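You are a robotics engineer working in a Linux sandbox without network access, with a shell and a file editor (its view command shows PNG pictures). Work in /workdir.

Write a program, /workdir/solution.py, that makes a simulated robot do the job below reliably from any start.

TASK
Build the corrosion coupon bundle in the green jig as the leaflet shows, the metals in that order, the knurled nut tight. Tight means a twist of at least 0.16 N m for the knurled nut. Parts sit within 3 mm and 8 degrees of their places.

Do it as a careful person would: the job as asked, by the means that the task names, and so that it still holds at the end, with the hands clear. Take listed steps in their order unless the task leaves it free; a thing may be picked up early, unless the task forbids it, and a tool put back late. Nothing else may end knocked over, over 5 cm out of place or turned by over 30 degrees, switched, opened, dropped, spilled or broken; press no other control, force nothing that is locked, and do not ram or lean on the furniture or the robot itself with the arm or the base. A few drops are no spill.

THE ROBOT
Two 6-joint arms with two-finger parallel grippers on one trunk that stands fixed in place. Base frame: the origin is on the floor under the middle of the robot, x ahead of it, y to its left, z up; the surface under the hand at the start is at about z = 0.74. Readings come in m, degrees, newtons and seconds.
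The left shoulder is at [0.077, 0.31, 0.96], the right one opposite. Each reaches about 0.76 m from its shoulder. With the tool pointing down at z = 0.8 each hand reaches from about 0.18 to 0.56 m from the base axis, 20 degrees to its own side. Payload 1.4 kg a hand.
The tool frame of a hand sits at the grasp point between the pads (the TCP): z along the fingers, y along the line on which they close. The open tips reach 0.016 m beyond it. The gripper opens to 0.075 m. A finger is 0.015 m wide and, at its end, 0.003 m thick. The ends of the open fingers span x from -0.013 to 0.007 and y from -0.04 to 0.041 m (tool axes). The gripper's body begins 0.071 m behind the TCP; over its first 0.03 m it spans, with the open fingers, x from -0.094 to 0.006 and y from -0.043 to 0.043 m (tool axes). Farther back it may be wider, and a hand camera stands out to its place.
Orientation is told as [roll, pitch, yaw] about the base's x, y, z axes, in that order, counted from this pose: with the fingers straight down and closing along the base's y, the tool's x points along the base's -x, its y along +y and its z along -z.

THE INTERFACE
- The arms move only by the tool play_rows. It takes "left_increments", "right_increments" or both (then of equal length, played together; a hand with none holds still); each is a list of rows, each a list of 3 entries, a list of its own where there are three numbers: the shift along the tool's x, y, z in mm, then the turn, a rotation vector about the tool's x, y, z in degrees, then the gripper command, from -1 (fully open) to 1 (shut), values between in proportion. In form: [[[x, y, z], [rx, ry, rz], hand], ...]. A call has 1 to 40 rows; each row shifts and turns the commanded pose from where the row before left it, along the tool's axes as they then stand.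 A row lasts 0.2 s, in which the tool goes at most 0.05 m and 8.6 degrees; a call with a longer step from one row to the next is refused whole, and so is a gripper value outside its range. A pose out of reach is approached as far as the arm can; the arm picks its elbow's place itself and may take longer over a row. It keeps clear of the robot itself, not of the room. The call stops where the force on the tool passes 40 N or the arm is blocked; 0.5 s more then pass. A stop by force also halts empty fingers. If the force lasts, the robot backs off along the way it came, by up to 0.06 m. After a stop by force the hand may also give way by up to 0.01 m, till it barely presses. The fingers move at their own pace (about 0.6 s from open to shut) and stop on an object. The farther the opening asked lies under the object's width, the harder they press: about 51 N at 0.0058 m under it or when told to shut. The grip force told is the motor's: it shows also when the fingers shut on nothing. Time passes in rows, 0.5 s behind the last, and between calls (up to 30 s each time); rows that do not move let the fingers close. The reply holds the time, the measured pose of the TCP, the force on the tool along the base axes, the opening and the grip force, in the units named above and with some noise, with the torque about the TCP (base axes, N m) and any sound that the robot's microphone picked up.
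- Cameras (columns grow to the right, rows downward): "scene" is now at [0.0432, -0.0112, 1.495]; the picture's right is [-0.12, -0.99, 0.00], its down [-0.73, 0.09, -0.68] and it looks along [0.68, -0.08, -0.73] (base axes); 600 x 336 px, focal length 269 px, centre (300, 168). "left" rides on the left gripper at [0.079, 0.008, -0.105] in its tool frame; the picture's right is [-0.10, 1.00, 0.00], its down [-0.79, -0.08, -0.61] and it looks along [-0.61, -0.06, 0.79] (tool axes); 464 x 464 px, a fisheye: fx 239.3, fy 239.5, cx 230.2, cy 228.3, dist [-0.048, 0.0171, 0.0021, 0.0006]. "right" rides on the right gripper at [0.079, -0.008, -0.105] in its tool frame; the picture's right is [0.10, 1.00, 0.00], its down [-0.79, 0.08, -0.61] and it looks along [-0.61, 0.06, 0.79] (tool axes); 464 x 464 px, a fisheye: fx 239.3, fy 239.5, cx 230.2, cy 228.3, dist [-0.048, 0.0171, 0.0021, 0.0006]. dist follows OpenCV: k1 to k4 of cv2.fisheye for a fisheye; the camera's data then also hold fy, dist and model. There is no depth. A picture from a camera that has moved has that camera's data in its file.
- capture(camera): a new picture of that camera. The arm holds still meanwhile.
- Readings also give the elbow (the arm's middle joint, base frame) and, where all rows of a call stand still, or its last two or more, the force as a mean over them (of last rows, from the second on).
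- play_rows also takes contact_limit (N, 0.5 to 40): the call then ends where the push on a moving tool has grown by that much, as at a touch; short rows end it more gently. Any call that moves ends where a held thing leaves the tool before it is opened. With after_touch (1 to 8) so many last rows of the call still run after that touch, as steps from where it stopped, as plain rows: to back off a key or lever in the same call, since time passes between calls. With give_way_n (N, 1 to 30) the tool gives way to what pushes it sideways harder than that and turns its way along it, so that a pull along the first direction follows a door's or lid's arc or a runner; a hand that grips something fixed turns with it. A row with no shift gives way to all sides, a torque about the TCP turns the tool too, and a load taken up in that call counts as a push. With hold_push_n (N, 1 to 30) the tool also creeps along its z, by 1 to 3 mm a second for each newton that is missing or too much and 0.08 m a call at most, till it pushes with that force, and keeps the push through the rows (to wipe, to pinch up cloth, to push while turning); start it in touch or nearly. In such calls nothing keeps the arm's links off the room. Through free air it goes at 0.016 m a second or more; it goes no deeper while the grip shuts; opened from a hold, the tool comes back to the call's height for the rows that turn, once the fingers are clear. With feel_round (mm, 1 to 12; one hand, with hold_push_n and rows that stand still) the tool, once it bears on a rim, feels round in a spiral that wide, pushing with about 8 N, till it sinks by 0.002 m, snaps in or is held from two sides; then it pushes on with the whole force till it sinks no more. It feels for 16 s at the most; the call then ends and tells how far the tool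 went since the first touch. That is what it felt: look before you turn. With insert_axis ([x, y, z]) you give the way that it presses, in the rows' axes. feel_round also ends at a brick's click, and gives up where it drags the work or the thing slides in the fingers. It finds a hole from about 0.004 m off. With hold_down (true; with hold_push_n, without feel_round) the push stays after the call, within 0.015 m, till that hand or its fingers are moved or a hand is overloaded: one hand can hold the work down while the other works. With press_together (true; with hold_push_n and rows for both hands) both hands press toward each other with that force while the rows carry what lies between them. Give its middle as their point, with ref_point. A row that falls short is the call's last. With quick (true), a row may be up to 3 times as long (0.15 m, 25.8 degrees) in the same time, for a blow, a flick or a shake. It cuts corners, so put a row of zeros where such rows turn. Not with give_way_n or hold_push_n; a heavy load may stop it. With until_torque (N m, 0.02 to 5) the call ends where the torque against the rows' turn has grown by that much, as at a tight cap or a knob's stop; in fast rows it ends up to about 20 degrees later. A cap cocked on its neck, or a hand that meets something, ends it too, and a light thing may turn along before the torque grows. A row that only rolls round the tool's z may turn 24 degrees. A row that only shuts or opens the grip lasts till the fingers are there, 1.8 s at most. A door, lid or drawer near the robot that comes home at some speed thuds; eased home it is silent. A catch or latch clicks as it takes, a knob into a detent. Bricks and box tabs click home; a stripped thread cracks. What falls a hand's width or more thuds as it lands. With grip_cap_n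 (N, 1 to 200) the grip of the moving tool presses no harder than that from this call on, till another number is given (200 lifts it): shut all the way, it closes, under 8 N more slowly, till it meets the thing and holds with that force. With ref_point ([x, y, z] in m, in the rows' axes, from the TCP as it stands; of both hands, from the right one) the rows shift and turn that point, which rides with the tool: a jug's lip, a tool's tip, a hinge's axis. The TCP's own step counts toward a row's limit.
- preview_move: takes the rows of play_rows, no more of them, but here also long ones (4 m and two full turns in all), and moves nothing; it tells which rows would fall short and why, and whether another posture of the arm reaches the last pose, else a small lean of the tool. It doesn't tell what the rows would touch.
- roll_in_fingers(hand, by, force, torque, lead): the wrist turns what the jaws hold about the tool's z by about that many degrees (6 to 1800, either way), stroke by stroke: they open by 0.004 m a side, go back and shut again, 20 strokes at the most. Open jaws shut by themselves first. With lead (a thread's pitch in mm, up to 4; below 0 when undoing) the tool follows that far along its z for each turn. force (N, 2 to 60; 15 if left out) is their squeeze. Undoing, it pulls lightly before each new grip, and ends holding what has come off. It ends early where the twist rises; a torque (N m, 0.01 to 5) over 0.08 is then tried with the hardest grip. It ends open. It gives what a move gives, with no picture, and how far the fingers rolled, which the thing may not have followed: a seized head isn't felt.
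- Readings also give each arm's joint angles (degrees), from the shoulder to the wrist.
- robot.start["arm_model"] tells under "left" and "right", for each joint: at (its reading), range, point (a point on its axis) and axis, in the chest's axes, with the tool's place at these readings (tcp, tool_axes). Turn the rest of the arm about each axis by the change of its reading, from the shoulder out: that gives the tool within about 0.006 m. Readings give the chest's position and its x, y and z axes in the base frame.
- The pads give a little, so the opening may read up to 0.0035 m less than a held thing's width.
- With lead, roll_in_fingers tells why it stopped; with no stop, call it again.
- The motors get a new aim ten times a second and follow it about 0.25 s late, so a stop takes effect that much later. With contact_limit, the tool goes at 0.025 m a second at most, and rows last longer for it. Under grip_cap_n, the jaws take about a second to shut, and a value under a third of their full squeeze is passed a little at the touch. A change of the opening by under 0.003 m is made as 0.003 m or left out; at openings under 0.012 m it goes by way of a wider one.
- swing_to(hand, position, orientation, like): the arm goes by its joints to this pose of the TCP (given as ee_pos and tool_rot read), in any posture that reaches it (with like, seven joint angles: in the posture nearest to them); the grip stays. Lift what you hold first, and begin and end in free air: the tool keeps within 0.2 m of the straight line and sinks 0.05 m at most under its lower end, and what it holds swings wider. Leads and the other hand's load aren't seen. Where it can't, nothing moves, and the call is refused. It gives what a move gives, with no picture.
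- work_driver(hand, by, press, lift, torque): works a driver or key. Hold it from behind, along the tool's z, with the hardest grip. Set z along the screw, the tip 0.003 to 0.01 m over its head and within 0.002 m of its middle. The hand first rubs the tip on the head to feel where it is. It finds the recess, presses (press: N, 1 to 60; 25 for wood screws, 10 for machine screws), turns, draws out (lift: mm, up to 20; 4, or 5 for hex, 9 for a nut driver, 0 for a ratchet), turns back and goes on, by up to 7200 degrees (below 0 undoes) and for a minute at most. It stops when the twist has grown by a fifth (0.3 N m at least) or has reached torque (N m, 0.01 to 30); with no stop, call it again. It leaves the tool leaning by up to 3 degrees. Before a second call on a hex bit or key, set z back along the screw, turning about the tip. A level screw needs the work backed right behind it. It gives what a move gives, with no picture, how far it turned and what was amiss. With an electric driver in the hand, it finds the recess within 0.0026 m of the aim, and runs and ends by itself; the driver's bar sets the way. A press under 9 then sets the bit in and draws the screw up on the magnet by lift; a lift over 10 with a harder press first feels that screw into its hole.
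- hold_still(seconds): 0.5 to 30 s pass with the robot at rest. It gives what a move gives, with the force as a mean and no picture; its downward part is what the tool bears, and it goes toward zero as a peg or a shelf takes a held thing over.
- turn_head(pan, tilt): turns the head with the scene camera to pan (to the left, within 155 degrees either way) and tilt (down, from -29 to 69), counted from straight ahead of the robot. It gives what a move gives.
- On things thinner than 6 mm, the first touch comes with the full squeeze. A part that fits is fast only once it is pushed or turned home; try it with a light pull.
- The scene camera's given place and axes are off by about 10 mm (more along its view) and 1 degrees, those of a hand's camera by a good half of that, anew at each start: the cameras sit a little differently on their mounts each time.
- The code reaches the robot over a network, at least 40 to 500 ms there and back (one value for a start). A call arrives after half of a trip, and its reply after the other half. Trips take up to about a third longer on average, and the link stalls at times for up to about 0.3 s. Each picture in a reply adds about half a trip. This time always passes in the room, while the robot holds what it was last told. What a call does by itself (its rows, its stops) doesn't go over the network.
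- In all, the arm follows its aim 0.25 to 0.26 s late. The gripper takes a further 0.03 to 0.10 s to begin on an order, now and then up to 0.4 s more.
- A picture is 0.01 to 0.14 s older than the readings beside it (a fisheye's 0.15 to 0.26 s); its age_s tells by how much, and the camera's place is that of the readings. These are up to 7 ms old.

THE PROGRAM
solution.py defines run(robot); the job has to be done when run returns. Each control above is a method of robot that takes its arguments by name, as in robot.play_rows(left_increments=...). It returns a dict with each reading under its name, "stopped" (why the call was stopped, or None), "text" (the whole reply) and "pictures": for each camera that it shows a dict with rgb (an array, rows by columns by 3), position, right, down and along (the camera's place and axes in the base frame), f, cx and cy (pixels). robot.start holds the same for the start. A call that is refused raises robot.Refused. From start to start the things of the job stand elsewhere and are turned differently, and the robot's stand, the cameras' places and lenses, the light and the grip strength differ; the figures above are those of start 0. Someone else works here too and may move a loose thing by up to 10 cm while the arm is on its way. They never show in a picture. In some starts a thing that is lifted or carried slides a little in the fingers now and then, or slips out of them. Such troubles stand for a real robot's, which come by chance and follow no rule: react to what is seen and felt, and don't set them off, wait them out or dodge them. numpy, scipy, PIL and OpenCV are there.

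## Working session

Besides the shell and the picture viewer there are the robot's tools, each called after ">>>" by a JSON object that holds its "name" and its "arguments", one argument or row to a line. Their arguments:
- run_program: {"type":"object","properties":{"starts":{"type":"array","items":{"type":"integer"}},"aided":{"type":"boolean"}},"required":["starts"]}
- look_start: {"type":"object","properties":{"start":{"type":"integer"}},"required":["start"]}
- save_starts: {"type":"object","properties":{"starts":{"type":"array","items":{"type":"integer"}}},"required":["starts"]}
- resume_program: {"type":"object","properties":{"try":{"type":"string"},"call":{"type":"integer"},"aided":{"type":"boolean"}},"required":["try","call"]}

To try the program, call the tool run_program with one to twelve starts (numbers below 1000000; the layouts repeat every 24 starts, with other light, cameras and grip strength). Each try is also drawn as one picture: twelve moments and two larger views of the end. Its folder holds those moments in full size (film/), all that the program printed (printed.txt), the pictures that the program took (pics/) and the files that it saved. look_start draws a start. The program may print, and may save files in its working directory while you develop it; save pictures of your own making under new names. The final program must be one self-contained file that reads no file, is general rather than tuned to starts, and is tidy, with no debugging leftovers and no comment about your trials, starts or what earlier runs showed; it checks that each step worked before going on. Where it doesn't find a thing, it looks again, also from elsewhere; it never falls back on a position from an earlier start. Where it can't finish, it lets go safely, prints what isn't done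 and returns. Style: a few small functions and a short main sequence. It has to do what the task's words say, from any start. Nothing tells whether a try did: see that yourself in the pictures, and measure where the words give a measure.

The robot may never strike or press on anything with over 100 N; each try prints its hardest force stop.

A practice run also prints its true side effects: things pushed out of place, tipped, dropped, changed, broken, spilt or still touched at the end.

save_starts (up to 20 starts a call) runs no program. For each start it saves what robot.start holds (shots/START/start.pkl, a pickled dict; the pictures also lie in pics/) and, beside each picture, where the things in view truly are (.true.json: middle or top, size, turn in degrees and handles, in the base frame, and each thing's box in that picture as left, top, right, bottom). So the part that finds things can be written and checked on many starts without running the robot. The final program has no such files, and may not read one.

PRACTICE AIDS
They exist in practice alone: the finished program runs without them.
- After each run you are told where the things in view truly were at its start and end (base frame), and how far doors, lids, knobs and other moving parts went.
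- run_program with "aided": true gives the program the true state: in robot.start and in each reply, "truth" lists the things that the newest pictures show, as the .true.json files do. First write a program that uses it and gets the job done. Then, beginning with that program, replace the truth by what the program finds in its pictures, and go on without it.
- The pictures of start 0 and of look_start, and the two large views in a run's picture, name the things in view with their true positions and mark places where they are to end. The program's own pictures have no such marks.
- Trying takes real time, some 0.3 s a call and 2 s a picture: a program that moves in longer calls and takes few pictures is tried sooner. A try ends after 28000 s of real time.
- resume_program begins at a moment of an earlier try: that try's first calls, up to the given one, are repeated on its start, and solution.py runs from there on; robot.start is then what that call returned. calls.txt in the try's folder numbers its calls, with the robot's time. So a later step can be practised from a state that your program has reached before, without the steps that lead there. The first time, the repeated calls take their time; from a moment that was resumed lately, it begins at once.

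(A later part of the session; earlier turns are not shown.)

>>> {"name": "run_program", "arguments": {
  "starts": [160,144,145,149,150,151,154,155,161,162,164,165],
  "aided": true
}}

```text
start 160: the program ran to its end; ended at 1221 s after 590 calls; force stops 0; side effects: none; picture: runs/033_start160/film.png
truly, at the start (base frame, m): tie rod middle [0.511, -0.125, 0.79], turned -90.0 degrees; end plate middle [0.511, -0.185, 0.766], turned 0.0 degrees; spacer middle [0.462, -0.318, 0.744], turned 4.0 degrees; copper coupon middle [0.511, 0.235, 0.766], turned 0.0 degrees; spacer middle [0.548, -0.376, 0.744], turned -88.0 degrees; lead coupon middle [0.511, 0.119, 0.766], turned 0.0 degrees; spacer middle [0.508, -0.439, 0.744], turned 11.0 degrees; brass coupon middle [0.511, 0.351, 0.766], turned 0.0 degrees; iron coupon middle [0.511, 0.177, 0.766], turned 0.0 degrees; spacer middle [0.431, 0.047, 0.744], turned -123.0 degrees; aluminium coupon middle [0.511, 0.293, 0.766], turned 0.0 degrees; end plate middle [0.511, -0.243, 0.766], turned 0.0 degrees
truly, at the end (base frame, m): end plate middle [0.505, 0.0, 0.762], turned -89.0 degrees; copper coupon middle [0.505, 0.0, 0.773], turned 92.0 degrees; lead coupon middle [0.505, 0.0, 0.784], turned 92.0 degrees; brass coupon middle [0.505, 0.0, 0.795], turned -88.0 degrees; spacer middle [0.505, 0.0, 0.823], turned -99.0 degrees; iron coupon middle [0.505, 0.0, 0.806], turned 92.0 degrees; aluminium coupon middle [0.505, 0.0, 0.817], turned -88.0 degrees; end plate middle [0.505, 0.0, 0.828], turned -89.0 degrees; knurled nut middle [0.505, 0.0, 0.837], turned 176.0 degrees
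The bundle is built and the nut is tight.
calls 591 real s 3084 cpu 183

start 144: the program ran to its end; ended at 1340 s after 571 calls; force stops 0; side effects: none; picture: runs/033_start144/film.png
truly, at the start (base frame, m): tie rod middle [0.511, -0.175, 0.79], turned -90.0 degrees; end plate middle [0.511, -0.235, 0.766], turned 0.0 degrees; copper coupon middle [0.511, 0.185, 0.766], turned 0.0 degrees; spacer middle [0.444, -0.38, 0.744], turned -129.0 degrees; lead coupon middle [0.511, 0.069, 0.766], turned 0.0 degrees; spacer middle [0.42, -0.276, 0.744], turned -74.0 degrees; brass coupon middle [0.511, 0.301, 0.766], turned 0.0 degrees; iron coupon middle [0.511, 0.127, 0.766], turned 0.0 degrees; spacer middle [0.409, -0.002, 0.744], turned -167.0 degrees; aluminium coupon middle [0.511, 0.243, 0.766], turned 0.0 degrees; end plate middle [0.511, -0.293, 0.766], turned 0.0 degrees; knurled nut middle [0.591, -0.136, 0.746], turned -152.0 degrees
truly, at the end (base frame, m): tie rod middle [0.505, -0.05, 0.795], turned -94.0 degrees; end plate middle [0.505, -0.05, 0.762], turned -89.0 degrees; copper coupon middle [0.505, -0.051, 0.773], turned 91.0 degrees; lead coupon middle [0.505, -0.05, 0.784], turned 91.0 degrees; brass coupon middle [0.505, -0.05, 0.795], turned -89.0 degrees; spacer middle [0.505, -0.05, 0.811], turned 129.0 degrees; iron coupon middle [0.505, -0.05, 0.806], turned 91.0 degrees; aluminium coupon middle [0.505, -0.05, 0.817], turned 90.0 degrees; end plate middle [0.505, -0.05, 0.828], turned -90.0 degrees; knurled nut middle [0.505, -0.05, 0.837], turned -124.0 degrees
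The bundle is built and the nut is tight.
calls 572 real s 2915 cpu 192

start 145: the program ran to its end; ended at 1384 s after 619 calls; force stops 0; side effects: none; picture: runs/033_start145/film.png
truly, at the start (base frame, m): tie rod middle [0.511, -0.125, 0.79], turned -90.0 degrees; end plate middle [0.511, -0.185, 0.766], turned 0.0 degrees; copper coupon middle [0.511, 0.235, 0.766], turned 0.0 degrees; spacer middle [0.521, -0.468, 0.744], turned 165.0 degrees; lead coupon middle [0.511, 0.119, 0.766], turned 0.0 degrees; spacer middle [0.427, -0.085, 0.744], turned 135.0 degrees; brass coupon middle [0.511, 0.351, 0.766], turned 0.0 degrees; iron coupon middle [0.511, 0.177, 0.766], turned 0.0 degrees; spacer middle [0.41, 0.012, 0.744], turned 55.0 degrees; aluminium coupon middle [0.511, 0.293, 0.766], turned 0.0 degrees; end plate middle [0.511, -0.243, 0.766], turned 0.0 degrees; knurled nut middle [0.398, -0.284, 0.746], turned -117.0 degrees
truly, at the end (base frame, m): tie rod middle [0.505, 0.0, 0.795], turned -93.0 degrees; end plate middle [0.505, 0.0, 0.762], turned -89.0 degrees; copper coupon middle [0.505, 0.0, 0.773], turned 93.0 degrees; lead coupon middle [0.504, 0.0, 0.784], turned 93.0 degrees; brass coupon middle [0.505, 0.0, 0.795], turned -88.0 degrees; iron coupon middle [0.505, 0.0, 0.806], turned 90.0 degrees; aluminium coupon middle [0.505, 0.0, 0.817], turned 91.0 degrees; spacer middle [0.505, 0.0, 0.823], turned 18.0 degrees; end plate middle [0.504, 0.0, 0.828], turned -87.0 degrees; knurled nut middle [0.505, 0.0, 0.837], turned -83.0 degrees
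The bundle is built and the nut is tight.
calls 620 real s 3160 cpu 182

start 149: the program ran to its end; ended at 2604 s after 1080 calls; force stops 0; side effects: none; picture: runs/033_start149/film.png
truly, at the start (base frame, m): tie rod middle [0.511, -0.225, 0.79], turned -90.0 degrees; end plate middle [0.511, -0.285, 0.766], turned 0.0 degrees; copper coupon middle [0.511, 0.135, 0.766], turned 0.0 degrees; spacer middle [0.496, -0.428, 0.744], turned 36.0 degrees; lead coupon middle [0.511, 0.019, 0.766], turned 0.0 degrees; brass coupon middle [0.511, 0.251, 0.766], turned 0.0 degrees; spacer middle [0.393, -0.082, 0.744], turned -38.0 degrees; iron coupon middle [0.511, 0.077, 0.766], turned 0.0 degrees; spacer middle [0.37, 0.069, 0.744], turned 153.0 degrees; aluminium coupon middle [0.511, 0.193, 0.766], turned 0.0 degrees; end plate middle [0.511, -0.343, 0.766], turned 0.0 degrees; knurled nut middle [0.525, -0.491, 0.746], turned 94.0 degrees
truly, at the end (base frame, m): tie rod middle [0.505, -0.1, 0.795], turned -90.0 degrees; end plate middle [0.505, -0.1, 0.762], turned -90.0 degrees; spacer middle [0.781, -0.325, 0.744], turned -166.0 degrees; copper coupon middle [0.505, -0.1, 0.773], turned 90.0 degrees; lead coupon middle [0.511, 0.019, 0.766], turned -28.0 degrees; spacer middle [0.596, -0.259, 0.744], turned -155.0 degrees; brass coupon middle [0.511, 0.251, 0.766], turned 0.0 degrees; spacer middle [0.393, -0.082, 0.744], turned -38.0 degrees; iron coupon middle [0.511, 0.077, 0.766], turned 71.0 degrees; spacer middle [0.505, -0.1, 0.779], turned 111.0 degrees; aluminium coupon middle [0.511, 0.193, 0.766], turned 0.0 degrees; spacer middle [0.589, -0.034, 0.744], turned 80.0 degrees; end plate middle [0.511, -0.343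, 0.766], turned 0.0 degrees; knurled nut middle [0.525, -0.491, 0.746], turned 94.0 degrees
Not done: the lead coupon could not be brought to the jig. Built in so far: tie rod, end plate, spacer, copper coupon, spacer.
calls 1081 real s 4459 cpu 2153

start 150: the program ran to its end; ended at 1556 s after 738 calls; force stops 0; side effects: none; picture: runs/033_start150/film.png
truly, at the start (base frame, m): tie rod middle [0.511, -0.225, 0.79], turned -90.0 degrees; end plate middle [0.511, -0.285, 0.766], turned 0.0 degrees; copper coupon middle [0.511, 0.135, 0.766], turned 0.0 degrees; lead coupon middle [0.511, 0.019, 0.766], turned 0.0 degrees; brass coupon middle [0.511, 0.251, 0.766], turned 0.0 degrees; spacer middle [0.35, 0.166, 0.744], turned -149.0 degrees; iron coupon middle [0.511, 0.077, 0.766], turned 0.0 degrees; aluminium coupon middle [0.511, 0.193, 0.766], turned 0.0 degrees; spacer middle [0.403, -0.082, 0.744], turned 175.0 degrees; end plate middle [0.511, -0.343, 0.766], turned 0.0 degrees; knurled nut middle [0.447, -0.494, 0.746], turned -168.0 degrees
truly, at the end (base frame, m): end plate middle [0.504, -0.1, 0.762], turned -91.0 degrees; copper coupon middle [0.505, -0.1, 0.773], turned 91.0 degrees; lead coupon middle [0.505, -0.1, 0.784], turned 92.0 degrees; spacer middle [0.505, -0.1, 0.823], turned 55.0 degrees; brass coupon middle [0.505, -0.1, 0.795], turned 92.0 degrees; iron coupon middle [0.505, -0.1, 0.806], turned 92.0 degrees; aluminium coupon middle [0.505, -0.1, 0.817], turned 91.0 degrees; end plate middle [0.504, -0.1, 0.828], turned 92.0 degrees; knurled nut middle [0.505, -0.1, 0.837], turned -105.0 degrees
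The bundle is built and the nut is tight.
calls 739 real s 3398 cpu 361

start 151: the program ran to its end; ended at 1136 s after 545 calls; force stops 0; side effects: none; picture: runs/033_start151/film.png
truly, at the start (base frame, m): tie rod middle [0.511, -0.175, 0.79], turned -90.0 degrees; end plate middle [0.511, -0.235, 0.766], turned 0.0 degrees; spacer middle [0.389, -0.443, 0.744], turned -91.0 degrees; copper coupon middle [0.511, 0.185, 0.766], turned 0.0 degrees; lead coupon middle [0.511, 0.069, 0.766], turned 0.0 degrees; brass coupon middle [0.511, 0.301, 0.766], turned 0.0 degrees; spacer middle [0.596, 0.314, 0.744], turned 60.0 degrees; iron coupon middle [0.511, 0.127, 0.766], turned 0.0 degrees; spacer middle [0.399, -0.111, 0.744], turned 117.0 degrees; aluminium coupon middle [0.511, 0.243, 0.766], turned 0.0 degrees; spacer middle [0.327, 0.145, 0.744], turned -141.0 degrees; end plate middle [0.511, -0.293, 0.766], turned 0.0 degrees; knurled nut middle [0.613, -0.146, 0.746], turned -19.0 degrees
truly, at the end (base frame, m): tie rod middle [0.505, -0.05, 0.795], turned -94.0 degrees; end plate middle [0.505, -0.05, 0.762], turned -88.0 degrees; copper coupon middle [0.505, -0.05, 0.773], turned 92.0 degrees; lead coupon middle [0.505, -0.05, 0.784], turned 92.0 degrees; brass coupon middle [0.504, -0.05, 0.795], turned -87.0 degrees; iron coupon middle [0.505, -0.05, 0.806], turned 92.0 degrees; aluminium coupon middle [0.505, -0.05, 0.817], turned 92.0 degrees; end plate middle [0.505, -0.05, 0.828], turned -89.0 degrees; knurled nut middle [0.505, -0.05, 0.837], turned 14.0 degrees
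The bundle is built and the nut is tight.
calls 546 real s 2605 cpu 150

start 154: the program ran to its end; ended at 1278 s after 587 calls; force stops 0; side effects: none; picture: runs/033_start154/film.png
truly, at the start (base frame, m): tie rod middle [0.511, -0.125, 0.79], turned -90.0 degrees; end plate middle [0.511, -0.185, 0.766], turned 0.0 degrees; copper coupon middle [0.511, 0.235, 0.766], turned 0.0 degrees; lead coupon middle [0.511, 0.119, 0.766], turned 0.0 degrees; brass coupon middle [0.511, 0.351, 0.766], turned 0.0 degrees; iron coupon middle [0.511, 0.177, 0.766], turned 0.0 degrees; spacer middle [0.456, 0.437, 0.744], turned -172.0 degrees; aluminium coupon middle [0.511, 0.293, 0.766], turned 0.0 degrees; spacer middle [0.414, 0.1, 0.744], turned -60.0 degrees; end plate middle [0.511, -0.243, 0.766], turned 0.0 degrees; knurled nut middle [0.665, -0.093, 0.746], turned 21.0 degrees
truly, at the end (base frame, m): end plate middle [0.505, 0.0, 0.762], turned -89.0 degrees; copper coupon middle [0.505, 0.0, 0.773], turned 90.0 degrees; lead coupon middle [0.505, 0.0, 0.784], turned 91.0 degrees; brass coupon middle [0.505, 0.0, 0.795], turned -89.0 degrees; iron coupon middle [0.505, 0.0, 0.806], turned 91.0 degrees; aluminium coupon middle [0.505, 0.0, 0.817], turned 91.0 degrees; end plate middle [0.505, 0.0, 0.828], turned -89.0 degrees; knurled nut middle [0.505, 0.0, 0.837], turned 72.0 degrees
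The bundle is built and the nut is tight.
calls 588 real s 2960 cpu 189

start 155: the program ran to its end; ended at 1299 s after 622 calls; force stops 0; side effects: none; picture: runs/033_start155/film.png
truly, at the start (base frame, m): tie rod middle [0.511, -0.175, 0.79], turned -90.0 degrees; end plate middle [0.511, -0.235, 0.766], turned 0.0 degrees; copper coupon middle [0.511, 0.185, 0.766], turned 0.0 degrees; spacer middle [0.407, -0.445, 0.744], turned -162.0 degrees; lead coupon middle [0.511, 0.069, 0.766], turned 0.0 degrees; brass coupon middle [0.511, 0.301, 0.766], turned 0.0 degrees; spacer middle [0.361, 0.288, 0.744], turned -102.0 degrees; iron coupon middle [0.511, 0.127, 0.766], turned 0.0 degrees; aluminium coupon middle [0.511, 0.243, 0.766], turned 0.0 degrees; end plate middle [0.511, -0.293, 0.766], turned 0.0 degrees; knurled nut middle [0.357, -0.339, 0.746], turned 143.0 degrees
truly, at the end (base frame, m): end plate middle [0.505, -0.05, 0.762], turned -92.0 degrees; spacer middle [0.505, -0.05, 0.811], turned 74.0 degrees; copper coupon middle [0.505, -0.05, 0.773], turned 89.0 degrees; spacer middle [0.505, -0.05, 0.767], turned -132.0 degrees; lead coupon middle [0.505, -0.05, 0.784], turned 89.0 degrees; spacer middle [0.505, -0.05, 0.778], turned -83.0 degrees; brass coupon middle [0.505, -0.05, 0.795], turned -92.0 degrees; spacer middle [0.505, -0.05, 0.789], turned -117.0 degrees; iron coupon middle [0.505, -0.05, 0.806], turned 88.0 degrees; spacer middle [0.505, -0.05, 0.823], turned 175.0 degrees; aluminium coupon middle [0.505, -0.05, 0.817], turned 89.0 degrees; spacer middle [0.505, -0.05, 0.8], turned -177.0 degrees; end plate middle [0.505, -0.05, 0.828], turned -92.0 degrees; knurled nut middle [0.505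, -0.05, 0.837], turned -169.0 degrees
The bundle is built and the nut is tight.
calls 623 real s 2875 cpu 225

start 161: the program ran to its end; ended at 1468 s after 649 calls; force stops 0; side effects: none; picture: runs/033_start161/film.png
truly, at the start (base frame, m): tie rod middle [0.511, -0.175, 0.79], turned -90.0 degrees; end plate middle [0.511, -0.235, 0.766], turned 0.0 degrees; copper coupon middle [0.511, 0.185, 0.766], turned 0.0 degrees; spacer middle [0.403, -0.435, 0.744], turned -86.0 degrees; lead coupon middle [0.511, 0.069, 0.766], turned 0.0 degrees; spacer middle [0.334, -0.023, 0.744], turned -111.0 degrees; brass coupon middle [0.511, 0.301, 0.766], turned 0.0 degrees; iron coupon middle [0.511, 0.127, 0.766], turned 0.0 degrees; aluminium coupon middle [0.511, 0.243, 0.766], turned 0.0 degrees; end plate middle [0.511, -0.293, 0.766], turned 0.0 degrees; knurled nut middle [0.597, -0.285, 0.746], turned 174.0 degrees
truly, at the end (base frame, m): tie rod middle [0.505, -0.05, 0.795], turned -94.0 degrees; end plate middle [0.505, -0.05, 0.762], turned -91.0 degrees; spacer middle [0.505, -0.05, 0.823], turned -107.0 degrees; copper coupon middle [0.505, -0.05, 0.773], turned 90.0 degrees; lead coupon middle [0.505, -0.05, 0.784], turned 90.0 degrees; brass coupon middle [0.505, -0.05, 0.795], turned 91.0 degrees; spacer middle [0.505, -0.05, 0.811], turned -155.0 degrees; iron coupon middle [0.505, -0.05, 0.806], turned 93.0 degrees; aluminium coupon middle [0.505, -0.05, 0.817], turned 93.0 degrees; end plate middle [0.504, -0.05, 0.828], turned 93.0 degrees; knurled nut middle [0.505, -0.05, 0.837], turned -167.0 degrees
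The bundle is built and the nut is tight.
calls 650 real s 3124 cpu 314

start 162: the program ran to its end; ended at 1572 s after 743 calls; force stops 0; side effects: none; picture: runs/033_start162/film.png
truly, at the start (base frame, m): tie rod middle [0.511, -0.225, 0.79], turned -90.0 degrees; end plate middle [0.511, -0.285, 0.766], turned 0.0 degrees; spacer middle [0.374, -0.198, 0.744], turned -134.0 degrees; copper coupon middle [0.511, 0.135, 0.766], turned 0.0 degrees; spacer middle [0.456, -0.041, 0.744], turned -50.0 degrees; lead coupon middle [0.511, 0.019, 0.766], turned 0.0 degrees; brass coupon middle [0.511, 0.251, 0.766], turned 0.0 degrees; spacer middle [0.41, 0.173, 0.744], turned -11.0 degrees; iron coupon middle [0.511, 0.077, 0.766], turned 0.0 degrees; aluminium coupon middle [0.511, 0.193, 0.766], turned 0.0 degrees; end plate middle [0.511, -0.343, 0.766], turned 0.0 degrees; knurled nut middle [0.362, -0.292, 0.746], turned -27.0 degrees
truly, at the end (base frame, m): end plate middle [0.505, -0.1, 0.762], turned -92.0 degrees; copper coupon middle [0.505, -0.1, 0.773], turned 88.0 degrees; lead coupon middle [0.505, -0.1, 0.784], turned 89.0 degrees; brass coupon middle [0.505, -0.1, 0.795], turned 88.0 degrees; iron coupon middle [0.505, -0.1, 0.806], turned 90.0 degrees; aluminium coupon middle [0.505, -0.1, 0.817], turned 89.0 degrees; end plate middle [0.505, -0.1, 0.828], turned 89.0 degrees; knurled nut middle [0.505, -0.1, 0.837], turned 11.0 degrees
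The bundle is built and the nut is tight.
calls 744 real s 3026 cpu 370

start 164: the program ran to its end; ended at 1225 s after 558 calls; force stops 0; side effects: none; picture: runs/033_start164/film.png
truly, at the start (base frame, m): tie rod middle [0.511, -0.175, 0.79], turned -90.0 degrees; end plate middle [0.511, -0.235, 0.766], turned 0.0 degrees; spacer middle [0.66, -0.429, 0.744], turned -126.0 degrees; copper coupon middle [0.511, 0.185, 0.766], turned 0.0 degrees; spacer middle [0.611, -0.044, 0.744], turned 87.0 degrees; lead coupon middle [0.511, 0.069, 0.766], turned 0.0 degrees; spacer middle [0.412, -0.087, 0.744], turned 164.0 degrees; brass coupon middle [0.511, 0.301, 0.766], turned 0.0 degrees; iron coupon middle [0.511, 0.127, 0.766], turned 0.0 degrees; aluminium coupon middle [0.511, 0.243, 0.766], turned 0.0 degrees; spacer middle [0.579, -0.014, 0.744], turned -162.0 degrees; end plate middle [0.511, -0.293, 0.766], turned 0.0 degrees; knurled nut middle [0.403, -0.453, 0.746], turned -51.0 degrees
truly, at the end (base frame, m): tie rod middle [0.505, -0.05, 0.795], turned -93.0 degrees; end plate middle [0.505, -0.049, 0.762], turned -91.0 degrees; copper coupon middle [0.505, -0.05, 0.773], turned 90.0 degrees; lead coupon middle [0.505, -0.05, 0.784], turned 90.0 degrees; brass coupon middle [0.504, -0.05, 0.795], turned -87.0 degrees; iron coupon middle [0.504, -0.05, 0.806], turned 93.0 degrees; spacer middle [0.505, -0.05, 0.823], turned -81.0 degrees; aluminium coupon middle [0.504, -0.05, 0.817], turned 93.0 degrees; spacer middle [0.504, -0.05, 0.811], turned -154.0 degrees; end plate middle [0.504, -0.05, 0.828], turned -86.0 degrees; knurled nut middle [0.505, -0.05, 0.837], turned 13.0 degrees
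The bundle is built and the nut is tight.
calls 559 real s 2834 cpu 188

start 165: the program ran to its end; ended at 1141 s after 543 calls; force stops 0; side effects: none; picture: runs/033_start165/film.png
truly, at the start (base frame, m): tie rod middle [0.511, -0.125, 0.79], turned -90.0 degrees; end plate middle [0.511, -0.185, 0.766], turned 0.0 degrees; spacer middle [0.337, -0.206, 0.744], turned 146.0 degrees; copper coupon middle [0.511, 0.235, 0.766], turned 0.0 degrees; spacer middle [0.365, -0.03, 0.744], turned -106.0 degrees; lead coupon middle [0.511, 0.119, 0.766], turned 0.0 degrees; brass coupon middle [0.511, 0.351, 0.766], turned 0.0 degrees; spacer middle [0.34, 0.329, 0.744], turned -129.0 degrees; iron coupon middle [0.511, 0.177, 0.766], turned 0.0 degrees; spacer middle [0.41, 0.171, 0.744], turned -142.0 degrees; aluminium coupon middle [0.511, 0.293, 0.766], turned 0.0 degrees; end plate middle [0.511, -0.243, 0.766], turned 0.0 degrees; knurled nut middle [0.6, -0.14, 0.746], turned -134.0 degrees
truly, at the end (base frame, m): end plate middle [0.505, 0.0, 0.762], turned -90.0 degrees; copper coupon middle [0.505, 0.0, 0.773], turned 90.0 degrees; lead coupon middle [0.505, 0.0, 0.784], turned 91.0 degrees; brass coupon middle [0.505, 0.0, 0.795], turned -89.0 degrees; iron coupon middle [0.505, 0.0, 0.806], turned 92.0 degrees; aluminium coupon middle [0.505, 0.0, 0.817], turned 92.0 degrees; end plate middle [0.505, -0.001, 0.828], turned -89.0 degrees; knurled nut middle [0.505, 0.0, 0.837], turned -123.0 degrees
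The bundle is built and the nut is tight.
calls 544 real s 2714 cpu 146
```

```bash
cd /workdir && python st.py 33 | cut -c1-420; awk -F'[][]' '$2>=165 && $2<=420' runs/033_start149/notes.txt | grep -v " fit \| locate \| stock \|STILL" | cut -c1-190 | head -70
```

```text
033_start144 strokes 21 k0 25 FERRY:spac[282] FERRY:spac[358] twist0.26 top1
033_start145 strokes 22 k0 25 FERRY:spac[371] GONE:spac[396] FOUND:spac[428] twist0.26 top4
033_start149 strokes -2 k0 -2 GONE:spac[88] seat0.32plate[171] FOUND:copp[202] FERRY:copp[202] GONE:copp[205] FOUND:copp[236] FERRY:copp[236] FOUND:lead[354] FERRY:lead[354] FOUND:lead[397] FERRY:lead[397] FOUND:lead[440] FERRY:lead[440] FOUND:lead[483] FERRY:lead[483] FOUND:lead[527] FERRY:lead[527] FOUND:lead[568] FERRY:lead[568] FOUND:lead[611] FERRY:lead[611] FOUND:lead[652] FERRY:lead[652] FOUND:lead[696] FERRY:
033_start150 strokes 20 k0 24 FERRY:copp[118] FERRY:lead[193] FERRY:bras[262] LOST:bras[291] FOUND:bras[323] FERRY:iron[372] FERRY:alum[446] DRAW:spac[490] FERRY:spac[510] twist0.27 top2
033_start151 strokes 20 k0 25 twist0.27 top2
033_start154 strokes 22 k0 26 FERRY:spac[340] FERRY:knur[413] twist0.28 top1
033_start155 strokes 20 k0 26 GONE:spac[92] FOUND:spac[124] SLID[136] DRAW:spac[392] FERRY:spac[411] twist0.31 top-2
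033_start160 strokes 22 k0 32 FERRY:knur[393] twist0.31 top1
033_start161 strokes 22 k0 25 seat0.58spacer[212] FERRY:spac[234] FOUND:spac[279] FERRY:spac[348] DRAW:spac[416] FERRY:spac[436] seat0.59spacer[482] twist0.28 top3
033_start162 strokes 19 k0 24 platex3[104] FERRY:copp[132] platex3[198] FERRY:lead[228] FERRY:bras[299] FERRY:iron[367] FERRY:spac[410] FERRY:alum[455] DRAW:spac[499] DRAW:spac[518] FERRY:spac[537] twist0.28 top-2
033_start164 strokes 20 k0 23 SLID[110] FERRY:spac[358] SLID[393] twist0.28 top4
033_start165 strokes 22 k0 23 SLID[54] twist0.30 top2
tie [(0, 11), (1, 1)]
plate [(0, 66), (1, 11), (2, 1), (3, 2)]
spacer [(0, 66), (1, 2)]
knurled [(0, 11)]
[167] entered 0 [-0.6 -0.  -8.2] -0.1
[168] lowered [ 0.6  1.7 38.8] -5.8 31 1.5
[171] SEATED copper coupon 0.32 true-est space [ 4.4 -2.  -6.7] tilt 2 0.33
[202] NEIGHBOURS []
[202] SEARCH 0.22 [-1. 37. 24.] 0.18 [-7. 30. 39.] 0.18 [ 0. 38. 22.] 0.17 [-7. 30. 38.]
[202] FOUND copper coupon [-0.7 36.9 24.1] axis [ 1. 12. 99.] true-est coppe [ 0.7  0.1 -0.1] tilt 6
[202] FERRY copper coupon [-0.7 36.7 22.6] left 40 lean/yaw/end [ 21.  -92.3   0. ] 25 True
[205] GONE copper coupon [-0.7 36.7 22.6] 0.27722772277227725
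[236] NEIGHBOURS []
[236] SEARCH 0.16 [-3. 35. 29.] 0.15 [-3. 35. 29.] 0.14 [-3. 35. 29.] 0.12 [-15.  22.  58.]
[236] FOUND copper coupon [-2.7 34.8 28.7] axis [ 6. 15. 99.] true-est coppe [ 2.7  2.2 -4.7] tilt 6
[236] FERRY copper coupon [-2.8 34.6 27.2] left 47 lean/yaw/end [ 24.2 -99.    0. ] 25 True
[241] hover [ -9.    0.5  -3.9 -21.8 -21.2  13.8]
[243] hover [ -0.2   1.1   1.3 -34.6 -48.5  10.1]
[246] gripped 24.3 3.7 [-0.5 37.3 20.5] [-0.8 34.7 23.9]
[258] put down [-1.4  1.7 -4.4  6.4 -0.8  6.8] 7.5 [  5.  -1. 100.]
[260] PLAN copper coupon [-169.4   74.     0. ] right 15 lean/yaw/end [ 9. -0.  0.] 51 True
[265] hover [ 3.3 -3.  -1.6 -4.1 -1.5 -9.8]
[267] hover [-0.  -0.2 -0.3  0.5 -3.3  1.7]
[270] gripped 49.5 5.8 [-179.8   87.4    0.9] [-175.3   88.    -0.8]
[271] hold 1.0 [ 2.4  0.  16.2] true-est coppe [ 0.5 -2.3  0.5] tilt 0 
[274] hold 0.85 [ 2.4  0.  16.2] true-est coppe [-0.1 -0.6  0.6] tilt 2 
[276] hold 0.86 [ 2.4  0.  16.2] true-est coppe [-0.6 -0.   0.7] tilt 1 
[276] over [ 0.6 -2.1  5.8] [-3.1  4.2 -4.2]
[278] hold 0.86 [ 2.4  0.1 16.2] true-est coppe [-0.2 -0.1  0.5] tilt 1 
[278] over [-0.8  0.  -0. ] [-4.8  7.  -2.4]
[283] entered 0 [-0.4  0.6 -7. ] 1.4
[284] lowered [ 0.  -0.5 37. ] -4.0 31 1.7
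[287] SEATED copper coupon 0.67 true-est coppe [-0.3 -0.4  0.5] tilt 0 0.33
[287] CHECKPOINT 633
[287] PLAN spacer [-135.   169.4    0.1] right 16 lean/yaw/end [12. 45.  0.] 14 True
[291] hover [ 2.1 -1.4 -0.7 -5.4  3.6 -2.7]
[293] hover [-0.7 -0.7  0.5  4.1 -3.6 -2.9]
[297] gripped 12.0 7.3 [-136.9  166.9    0.5] [-133.9  169.7   -0.1]
[298] hold 0.57 [ 3.   0.  16.3] true-est space [-1.1 -0.6 -0.1] tilt 0 
[301] hold 0.73 [ 3.  -0.  16.3] true-est space [-1.  -1.1 -1.9] tilt 1 
[303] hold 0.7 [ 2.9 -0.  16.3] true-est space [-0.2 -0.3 -0.4] tilt 0 
[303] over [-1.8 -0.7  6.4] [-5.9  6.   0.1]
[305] hold 0.73 [ 2.9  0.  16.3] true-est space [-0.3 -0.1  0.1] tilt 0 
[305] over [ 0.3 -0.8  2.9] [-1.3  1.5 -1.1]
[309] entered 0 [-0.   0.5 -6.4] 1.1
[310] lowered [-0.6 -0.1 56.3] -0.8 34 1.8
[313] SEATED spacer 0.83 true-est space [-0.7  0.1  1. ] tilt 0 0.5
[313] CHECKPOINT 683
[313] PLAN lead coupon [  6. 351.  24.] left 140 lean/yaw/end [ 30. -90.   0.] 51 False
[318] hover [-2.9 -0.7 -1.9  3.5  2.8  1.8]
[320] hover [ 0.8  0.  -0.6  4.2 -4.7 -4.4]
[322] gripped 0.0 0.6 [  5.8 357.7  19.8] [  6.  352.5  23.9]
[354] NEIGHBOURS [('brass coupon', np.float64(0.54))]
[354] SEARCH 0.17 [ 37. 191.  23.] 0.15 [165. 256.  18.] 0.15 [  1. 315.  20.] 0.14 [  0. 315.  20.]
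[354] FOUND lead coupon [ 36.7 191.1  25.4] axis [84. -0. 54.] true-est iron  [-30.7 -14.1   0.6] tilt 0
[354] FERRY lead coupon [ 35.4 191.1  24.6] left 45 lean/yaw/end [15.  42.5  0. ] 51 True
[359] hover [-4.   5.1 -4.1  1.2  5.  -3.2]
[361] hover [-1.3  0.9 -0.4 -7.6 -7.7 -2.5]
[365] gripped 23.9 3.7 [ 33.4 184.6  16.9] [ 33.1 188.7  21.9]
[397] NEIGHBOURS [('brass coupon', np.float64(0.45))]
[397] SEARCH 0.11 [ 35. 218.  31.] 0.09 [ -6. 255.  30.] 0.08 [175. 393.   9.] 0.08 [-12.  74.  13.]
[397] FOUND lead coupon [ 38.7 185.7  22.1] axis [84. -1. 54.] true-est iron  [-31.7  -8.7   3.9] tilt 0
[397] FERRY lead coupon [ 37.4 185.8  21.3] left 54 lean/yaw/end [20.  30.7  0. ] 51 True
[402] hover [ 0.9  7.8 -5.8 -8.   9.   2.6]
[404] hover [ 0.9 -0.5  0.6 -4.1 -2.9  4.8]
[408] gripped 0.0 1.7 [ 38.6 188.4  16.7] [ 36.3 187.5  20.7]
```

```bash
cd /workdir && ls runs/033_start149 | head -50 && grep -v -e " fit " -e " locate " -e " stock " runs/033_start149/notes.txt | head -150 | cut -c1-220
```

```text
calls.txt
cp_145.pkl
cp_287.pkl
cp_313.pkl
cp_42.pkl
cp_65.pkl
cp_86.pkl
film
film.png
first_views.pkl
log.pkl
notes.txt
pics
printed.txt
solution.py
[7] mount 0.99 [  8.4   1.2 -10.5   3.7   2.3  -9.5]
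[12] mount 0.99 [ 1.4 -0.5 -6.6 -4.8 -9.4  5.8]
[42] colours [-8.8 38.3  1.5  5.3  6.5] [-9.1 44.4 -5.4 63.4 22.6] [-71.9 -45.7   2.8  -0.3 -12.8]
[42] CHECKPOINT 80
[42] PLAN tie rod [   6. -125.    3.] right 10 lean/yaw/end [ 9. 15. 15.] 6 False
[46] hover [-0.2 -0.5 -1.2  1.6  1.6  0.9]
[48] gripped 4.8 0.4 [   0.2 -126.7   75. ] [   6. -125.    3.]
[49] hold 0.71 [11.4 -0.1 86.2] true-est tie r [-0.1  0.  -0.4] tilt 0 
[52] hold 0.81 [11.6 -0.3 86.2] true-est tie r [ 0.6 -0.3 -0.2] tilt 1 
[54] hold 0.81 [11.7 -0.2 86.2] true-est tie r [ 0.1  0.3 -0.2] tilt 1 
[54] over [-1.7  0.1  3.2] [ 7.8 11.8  4.3]
[56] hold 0.83 [11.7 -0.2 86.2] true-est tie r [-0.2  0.3 -1. ] tilt 0 
[56] over [-1.1 -0.2  2. ] [2.8 4.9 0.8]
[61] entered 0 [-0.3 -0.3 -5.5] 1.7
[62] lowered [-0.1 -0.2 10. ] 0.0 8 0.3
[65] SEATED tie rod 0.92 true-est tie r [-0.3  0.1  0. ] tilt 0 0.5
[65] CHECKPOINT 121
[65] PLAN end plate [   6. -185.   24.] right 118 lean/yaw/end [ 9. 90.  0.] 51 False
[69] hover [ 0.1  1.1 -1.6  2.  -4.2  4.6]
[71] gripped 49.5 2.7 [   6.5 -189.1   21.3] [   5.9 -184.5   23.6]
[72] hold 0.89 [ 2.6 -0.  12.6] true-est end p [ 0.3 -0.1  0.5] tilt 0 
[75] hold 0.93 [ 2.8 -0.  12.6] true-est end p [ 0.4 -0.6 -0. ] tilt 1 
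[77] hold 0.88 [ 2.8 -0.  12.6] true-est end p [ 0.1 -0.4 -0.2] tilt 0 
[77] over [-1.   0.2  4.7] [-3.   6.8 -0.9]
[82] entered 0 [-0.8  0.  -8.7] 0.5
[83] lowered [-0.5 -0.4 24.8] -1.5 20 1.9
[86] SEATED end plate 0.74 true-est end p [-0.7 -0.5  0.5] tilt 0 0.33
[86] CHECKPOINT 158
[86] PLAN spacer [-134.6  109.7    0.4] right 15 lean/yaw/end [12. 45.  0.] 14 True
[88] GONE spacer [-134.6  109.7    0.4] 0.30303030303030304
[120] NEIGHBOURS [('spacer', np.float64(0.31)), ('spacer', np.float64(0.28))]
[120] STILL spacer 0.58
[120] SEARCH 0.07 [  15. -178.   19.] 0.05 [   4. -124.   17.] 0.04 [-23. -76.  84.] 0.03 [-30. -88.  92.]
[120] STILL spacer 0.31
[120] SEARCH 0.08 [  18. -186.   22.] 0.07 [  -2. -193.   31.] 0.04 [ -9. -32.  38.] 0.03 [-20. -27.  71.]
[120] STILL spacer 0.28
[120] SEARCH 0.09 [  16. -184.   25.] 0.06 [   4. -127.   19.] 0.05 [   3. -123.   20.] 0.04 [-282.  317.    5.]
[120] STILL spacer 0.31
[120] SEARCH 0.08 [  15. -179.   18.] 0.08 [   0. -190.   27.] 0.06 [  18. -181.   22.] 0.04 [-282.  317.    4.]
[120] STILL spacer 0.28
[120] SEARCH 0.08 [  16. -181.   19.] 0.07 [  -1. -191.   29.] 0.05 [   1. -133.   27.] 0.03 [-286.  317.    4.]
[120] STILL spacer 0.28
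[120] SEARCH 0.08 [  15. -179.   18.] 0.06 [   4. -128.   18.] 0.06 [  -2. -178.   34.] 0.04 [-227.  319.   85.]
[120] PLAN spacer [  -9.1 -328.3    0.1] right 15 lean/yaw/end [ 12. -15.   0.] 14 True
[124] hover [ 1.3  2.1 -2.   0.8 -1.4  0. ]
[126] hover [-0.2 -0.1  0.6 -0.5 -0.5 -0.4]
[130] gripped 12.7 7.7 [ -13.5 -327.     0.5] [  -9.4 -328.7    0.3]
[131] hold 0.83 [ 2.1  0.  16.5] true-est space [-0.2  0.4  0.2] tilt 0 
[134] hold 0.81 [ 1.9  0.  16.5] true-est space [-0.8 -0.4  0. ] tilt 0 
[136] hold 0.78 [ 1.9  0.  16.5] true-est space [-0.5 -0.3  0.3] tilt 0 
[136] over [-0.8 -0.9  6.7] [-5.3 -0.5 -1.6]
[138] hold 0.75 [ 1.9  0.  16.5] true-est space [-0.5  0.1 -0.3] tilt 0 
[138] over [ 0.1 -0.4  4.3] [ 1.8 -0.8 -5.6]
[141] entered 0 [-0.1 -0.1 -5.8] 1.4
[142] lowered [ 0.1  0.4 58.2] -0.0 23 1.9
[145] SEATED spacer 0.74 true-est space [-0.3 -0.3  1. ] tilt 0 0.5
[145] CHECKPOINT 305
[145] PLAN copper coupon [  6. 177.  24.] left 135 lean/yaw/end [ 27. -90.   0.] 51 False
[150] hover [ 0.1  1.9 -0.5 12.1 -6.2 20.6]
[152] gripped 49.5 0.8 [  6.6 181.8  21.9] [  6.1 176.6  24. ]
[153] hold 0.92 [ 1.   0.  14.1] true-est iron  [-0.6 -0.1  0.2] tilt 0 
[156] hold 0.74 [ 1.  -0.  14.1] true-est coppe [-0.6 57.6 -2.7] tilt 1 
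[158] hold 0.8 [ 0.9 -0.  14.2] true-est coppe [-0.6 32.5 -1.3] tilt 1 
[158] over [-1.5 28.6 -1.2] [20.5 32.   1.9]
[160] hold 0.77 [ 0.9 -0.  14.2] true-est coppe [-0.1 33.5 -2.7] tilt 2 
[160] over [-0.9 -2.5  8.2] [-9.3 -2.7 -6.9]
[162] hold 0.84 [ 0.9 -0.1 14.2] true-est coppe [-5.4 36.3 -9.7] tilt 1 
[162] over [ 3.4 -1.3  8.2] [ -7.1 -15.3  18. ]
[167] entered 0 [-0.6 -0.  -8.2] -0.1
[168] lowered [ 0.6  1.7 38.8] -5.8 31 1.5
[171] SEATED copper coupon 0.32 true-est space [ 4.4 -2.  -6.7] tilt 2 0.33
[202] NEIGHBOURS []
[202] STILL copper coupon 0.38
[202] SEARCH 0.22 [-1. 37. 24.] 0.18 [-7. 30. 39.] 0.18 [ 0. 38. 22.] 0.17 [-7. 30. 38.]
[202] FOUND copper coupon [-0.7 36.9 24.1] axis [ 1. 12. 99.] true-est coppe [ 0.7  0.1 -0.1] tilt 6
[202] FERRY copper coupon [-0.7 36.7 22.6] left 40 lean/yaw/end [ 21.  -92.3   0. ] 25 True
[205] GONE copper coupon [-0.7 36.7 22.6] 0.27722772277227725
[236] NEIGHBOURS []
[236] STILL copper coupon 0.51
[236] SEARCH 0.16 [-3. 35. 29.] 0.15 [-3. 35. 29.] 0.14 [-3. 35. 29.] 0.12 [-15.  22.  58.]
[236] FOUND copper coupon [-2.7 34.8 28.7] axis [ 6. 15. 99.] true-est coppe [ 2.7  2.2 -4.7] tilt 6
[236] FERRY copper coupon [-2.8 34.6 27.2] left 47 lean/yaw/end [ 24.2 -99.    0. ] 25 True
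[241] hover [ -9.    0.5  -3.9 -21.8 -21.2  13.8]
[243] hover [ -0.2   1.1   1.3 -34.6 -48.5  10.1]
[246] gripped 24.3 3.7 [-0.5 37.3 20.5] [-0.8 34.7 23.9]
[258] put down [-1.4  1.7 -4.4  6.4 -0.8  6.8] 7.5 [  5.  -1. 100.]
[260] PLAN copper coupon [-169.4   74.     0. ] right 15 lean/yaw/end [ 9. -0.  0.] 51 True
[265] hover [ 3.3 -3.  -1.6 -4.1 -1.5 -9.8]
[267] hover [-0.  -0.2 -0.3  0.5 -3.3  1.7]
[270] gripped 49.5 5.8 [-179.8   87.4    0.9] [-175.3   88.    -0.8]
[271] hold 1.0 [ 2.4  0.  16.2] true-est coppe [ 0.5 -2.3  0.5] tilt 0 
[274] hold 0.85 [ 2.4  0.  16.2] true-est coppe [-0.1 -0.6  0.6] tilt 2 
[276] hold 0.86 [ 2.4  0.  16.2] true-est coppe [-0.6 -0.   0.7] tilt 1 
[276] over [ 0.6 -2.1  5.8] [-3.1  4.2 -4.2]
[278] hold 0.86 [ 2.4  0.1 16.2] true-est coppe [-0.2 -0.1  0.5] tilt 1 
[278] over [-0.8  0.  -0. ] [-4.8  7.  -2.4]
[283] entered 0 [-0.4  0.6 -7. ] 1.4
[284] lowered [ 0.  -0.5 37. ] -4.0 31 1.7
[287] SEATED copper coupon 0.67 true-est coppe [-0.3 -0.4  0.5] tilt 0 0.33
[287] CHECKPOINT 633
[287] PLAN spacer [-135.   169.4    0.1] right 16 lean/yaw/end [12. 45.  0.] 14 True
[291] hover [ 2.1 -1.4 -0.7 -5.4  3.6 -2.7]
[293] hover [-0.7 -0.7  0.5  4.1 -3.6 -2.9]
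[297] gripped 12.0 7.3 [-136.9  166.9    0.5] [-133.9  169.7   -0.1]
[298] hold 0.57 [ 3.   0.  16.3] true-est space [-1.1 -0.6 -0.1] tilt 0 
[301] hold 0.73 [ 3.  -0.  16.3] true-est space [-1.  -1.1 -1.9] tilt 1 
[303] hold 0.7 [ 2.9 -0.  16.3] true-est space [-0.2 -0.3 -0.4] tilt 0 
[303] over [-1.8 -0.7  6.4] [-5.9  6.   0.1]
[305] hold 0.73 [ 2.9  0.  16.3] true-est space [-0.3 -0.1  0.1] tilt 0 
[305] over [ 0.3 -0.8  2.9] [-1.3  1.5 -1.1]
[309] entered 0 [-0.   0.5 -6.4] 1.1
[310] lowered [-0.6 -0.1 56.3] -0.8 34 1.8
[313] SEATED spacer 0.83 true-est space [-0.7  0.1  1. ] tilt 0 0.5
[313] CHECKPOINT 683
[313] PLAN lead coupon [  6. 351.  24.] left 140 lean/yaw/end [ 30. -90.   0.] 51 False
[318] hover [-2.9 -0.7 -1.9  3.5  2.8  1.8]
[320] hover [ 0.8  0.  -0.6  4.2 -4.7 -4.4]
[322] gripped 0.0 0.6 [  5.8 357.7  19.8] [  6.  352.5  23.9]
[354] NEIGHBOURS [('brass coupon', np.float64(0.54))]
[354] STILL lead coupon 0.3
[354] SEARCH 0.17 [ 37. 191.  23.] 0.15 [165. 256.  18.] 0.15 [  1. 315.  20.] 0.14 [  0. 315.  20.]
[354] FOUND lead coupon [ 36.7 191.1  25.4] axis [84. -0. 54.] true-est iron  [-30.7 -14.1   0.6] tilt 0
[354] FERRY lead coupon [ 35.4 191.1  24.6] left 45 lean/yaw/end [15.  42.5  0. ] 51 True
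[359] hover [-4.   5.1 -4.1  1.2  5.  -3.2]
[361] hover [-1.3  0.9 -0.4 -7.6 -7.7 -2.5]
[365] gripped 23.9 3.7 [ 33.4 184.6  16.9] [ 33.1 188.7  21.9]
[397] NEIGHBOURS [('brass coupon', np.float64(0.45))]
[397] STILL lead coupon 0.68
[397] SEARCH 0.11 [ 35. 218.  31.] 0.09 [ -6. 255.  30.] 0.08 [175. 393.   9.] 0.08 [-12.  74.  13.]
[397] FOUND lead coupon [ 38.7 185.7  22.1] axis [84. -1. 54.] true-est iron  [-31.7  -8.7   3.9] tilt 0
[397] FERRY lead coupon [ 37.4 185.8  21.3] left 54 lean/yaw/end [20.  30.7  0. ] 51 True
[402] hover [ 0.9  7.8 -5.8 -8.   9.   2.6]
[404] hover [ 0.9 -0.5  0.6 -4.1 -2.9  4.8]
[408] gripped 0.0 1.7 [ 38.6 188.4  16.7] [ 36.3 187.5  20.7]
[440] NEIGHBOURS [('brass coupon', np.float64(0.46))]
[440] STILL lead coupon 0.73
[440] SEARCH 0.15 [178. 245.  10.] 0.12 [168. 247.  18.] 0.11 [121. 349.  22.] 0.10 [ 39. 229.  24.]
[440] FOUND lead coupon [ 38.1 182.2  24.6] axis [84. -0. 55.] true-est iron  [-33.1  -5.2   1.4] tilt 0
[440] FERRY lead coupon [ 36.8 182.2  23.7] left 52 lean/yaw/end [19.7 28.7  0. ] 51 True
[445] hover [-3.1 -1.6 -4.1  0.4  7.7 -4.5]
[447] hover [ 1.  -0.4  1.  -0.7 -6.6  4.7]
[451] gripped 0.0 3.3 [ 37.6 183.8  17.7] [ 35.6 183.2  22.9]
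[483] NEIGHBOURS [('brass coupon', np.float64(0.52))]
[483] STILL lead coupon 0.71
[483] SEARCH 0.12 [169. 241.  19.] 0.11 [174. 250.  12.] 0.11 [ 41. 323.  16.] 0.09 [ 14. 272.  13.]
[483] FOUND lead coupon [ 41.1 177.7  19.7] axis [84.  0. 55.] true-est iron  [-36.1  -0.7   6.3] tilt 0
[483] FERRY lead coupon [ 39.9 177.7  18.9] left 54 lean/yaw/end [19.4 26.8  0. ] 51 True
[488] hover [-2.3 -0.3 -3.9  0.7  4.4  1.4]
[490] hover [-1.1  0.1 -4.5  5.3  7.2  1.2]
[495] gripped 0.0 1.3 [ 39.6 178.1  15. ] [ 39.9 177.3  19.1]
```

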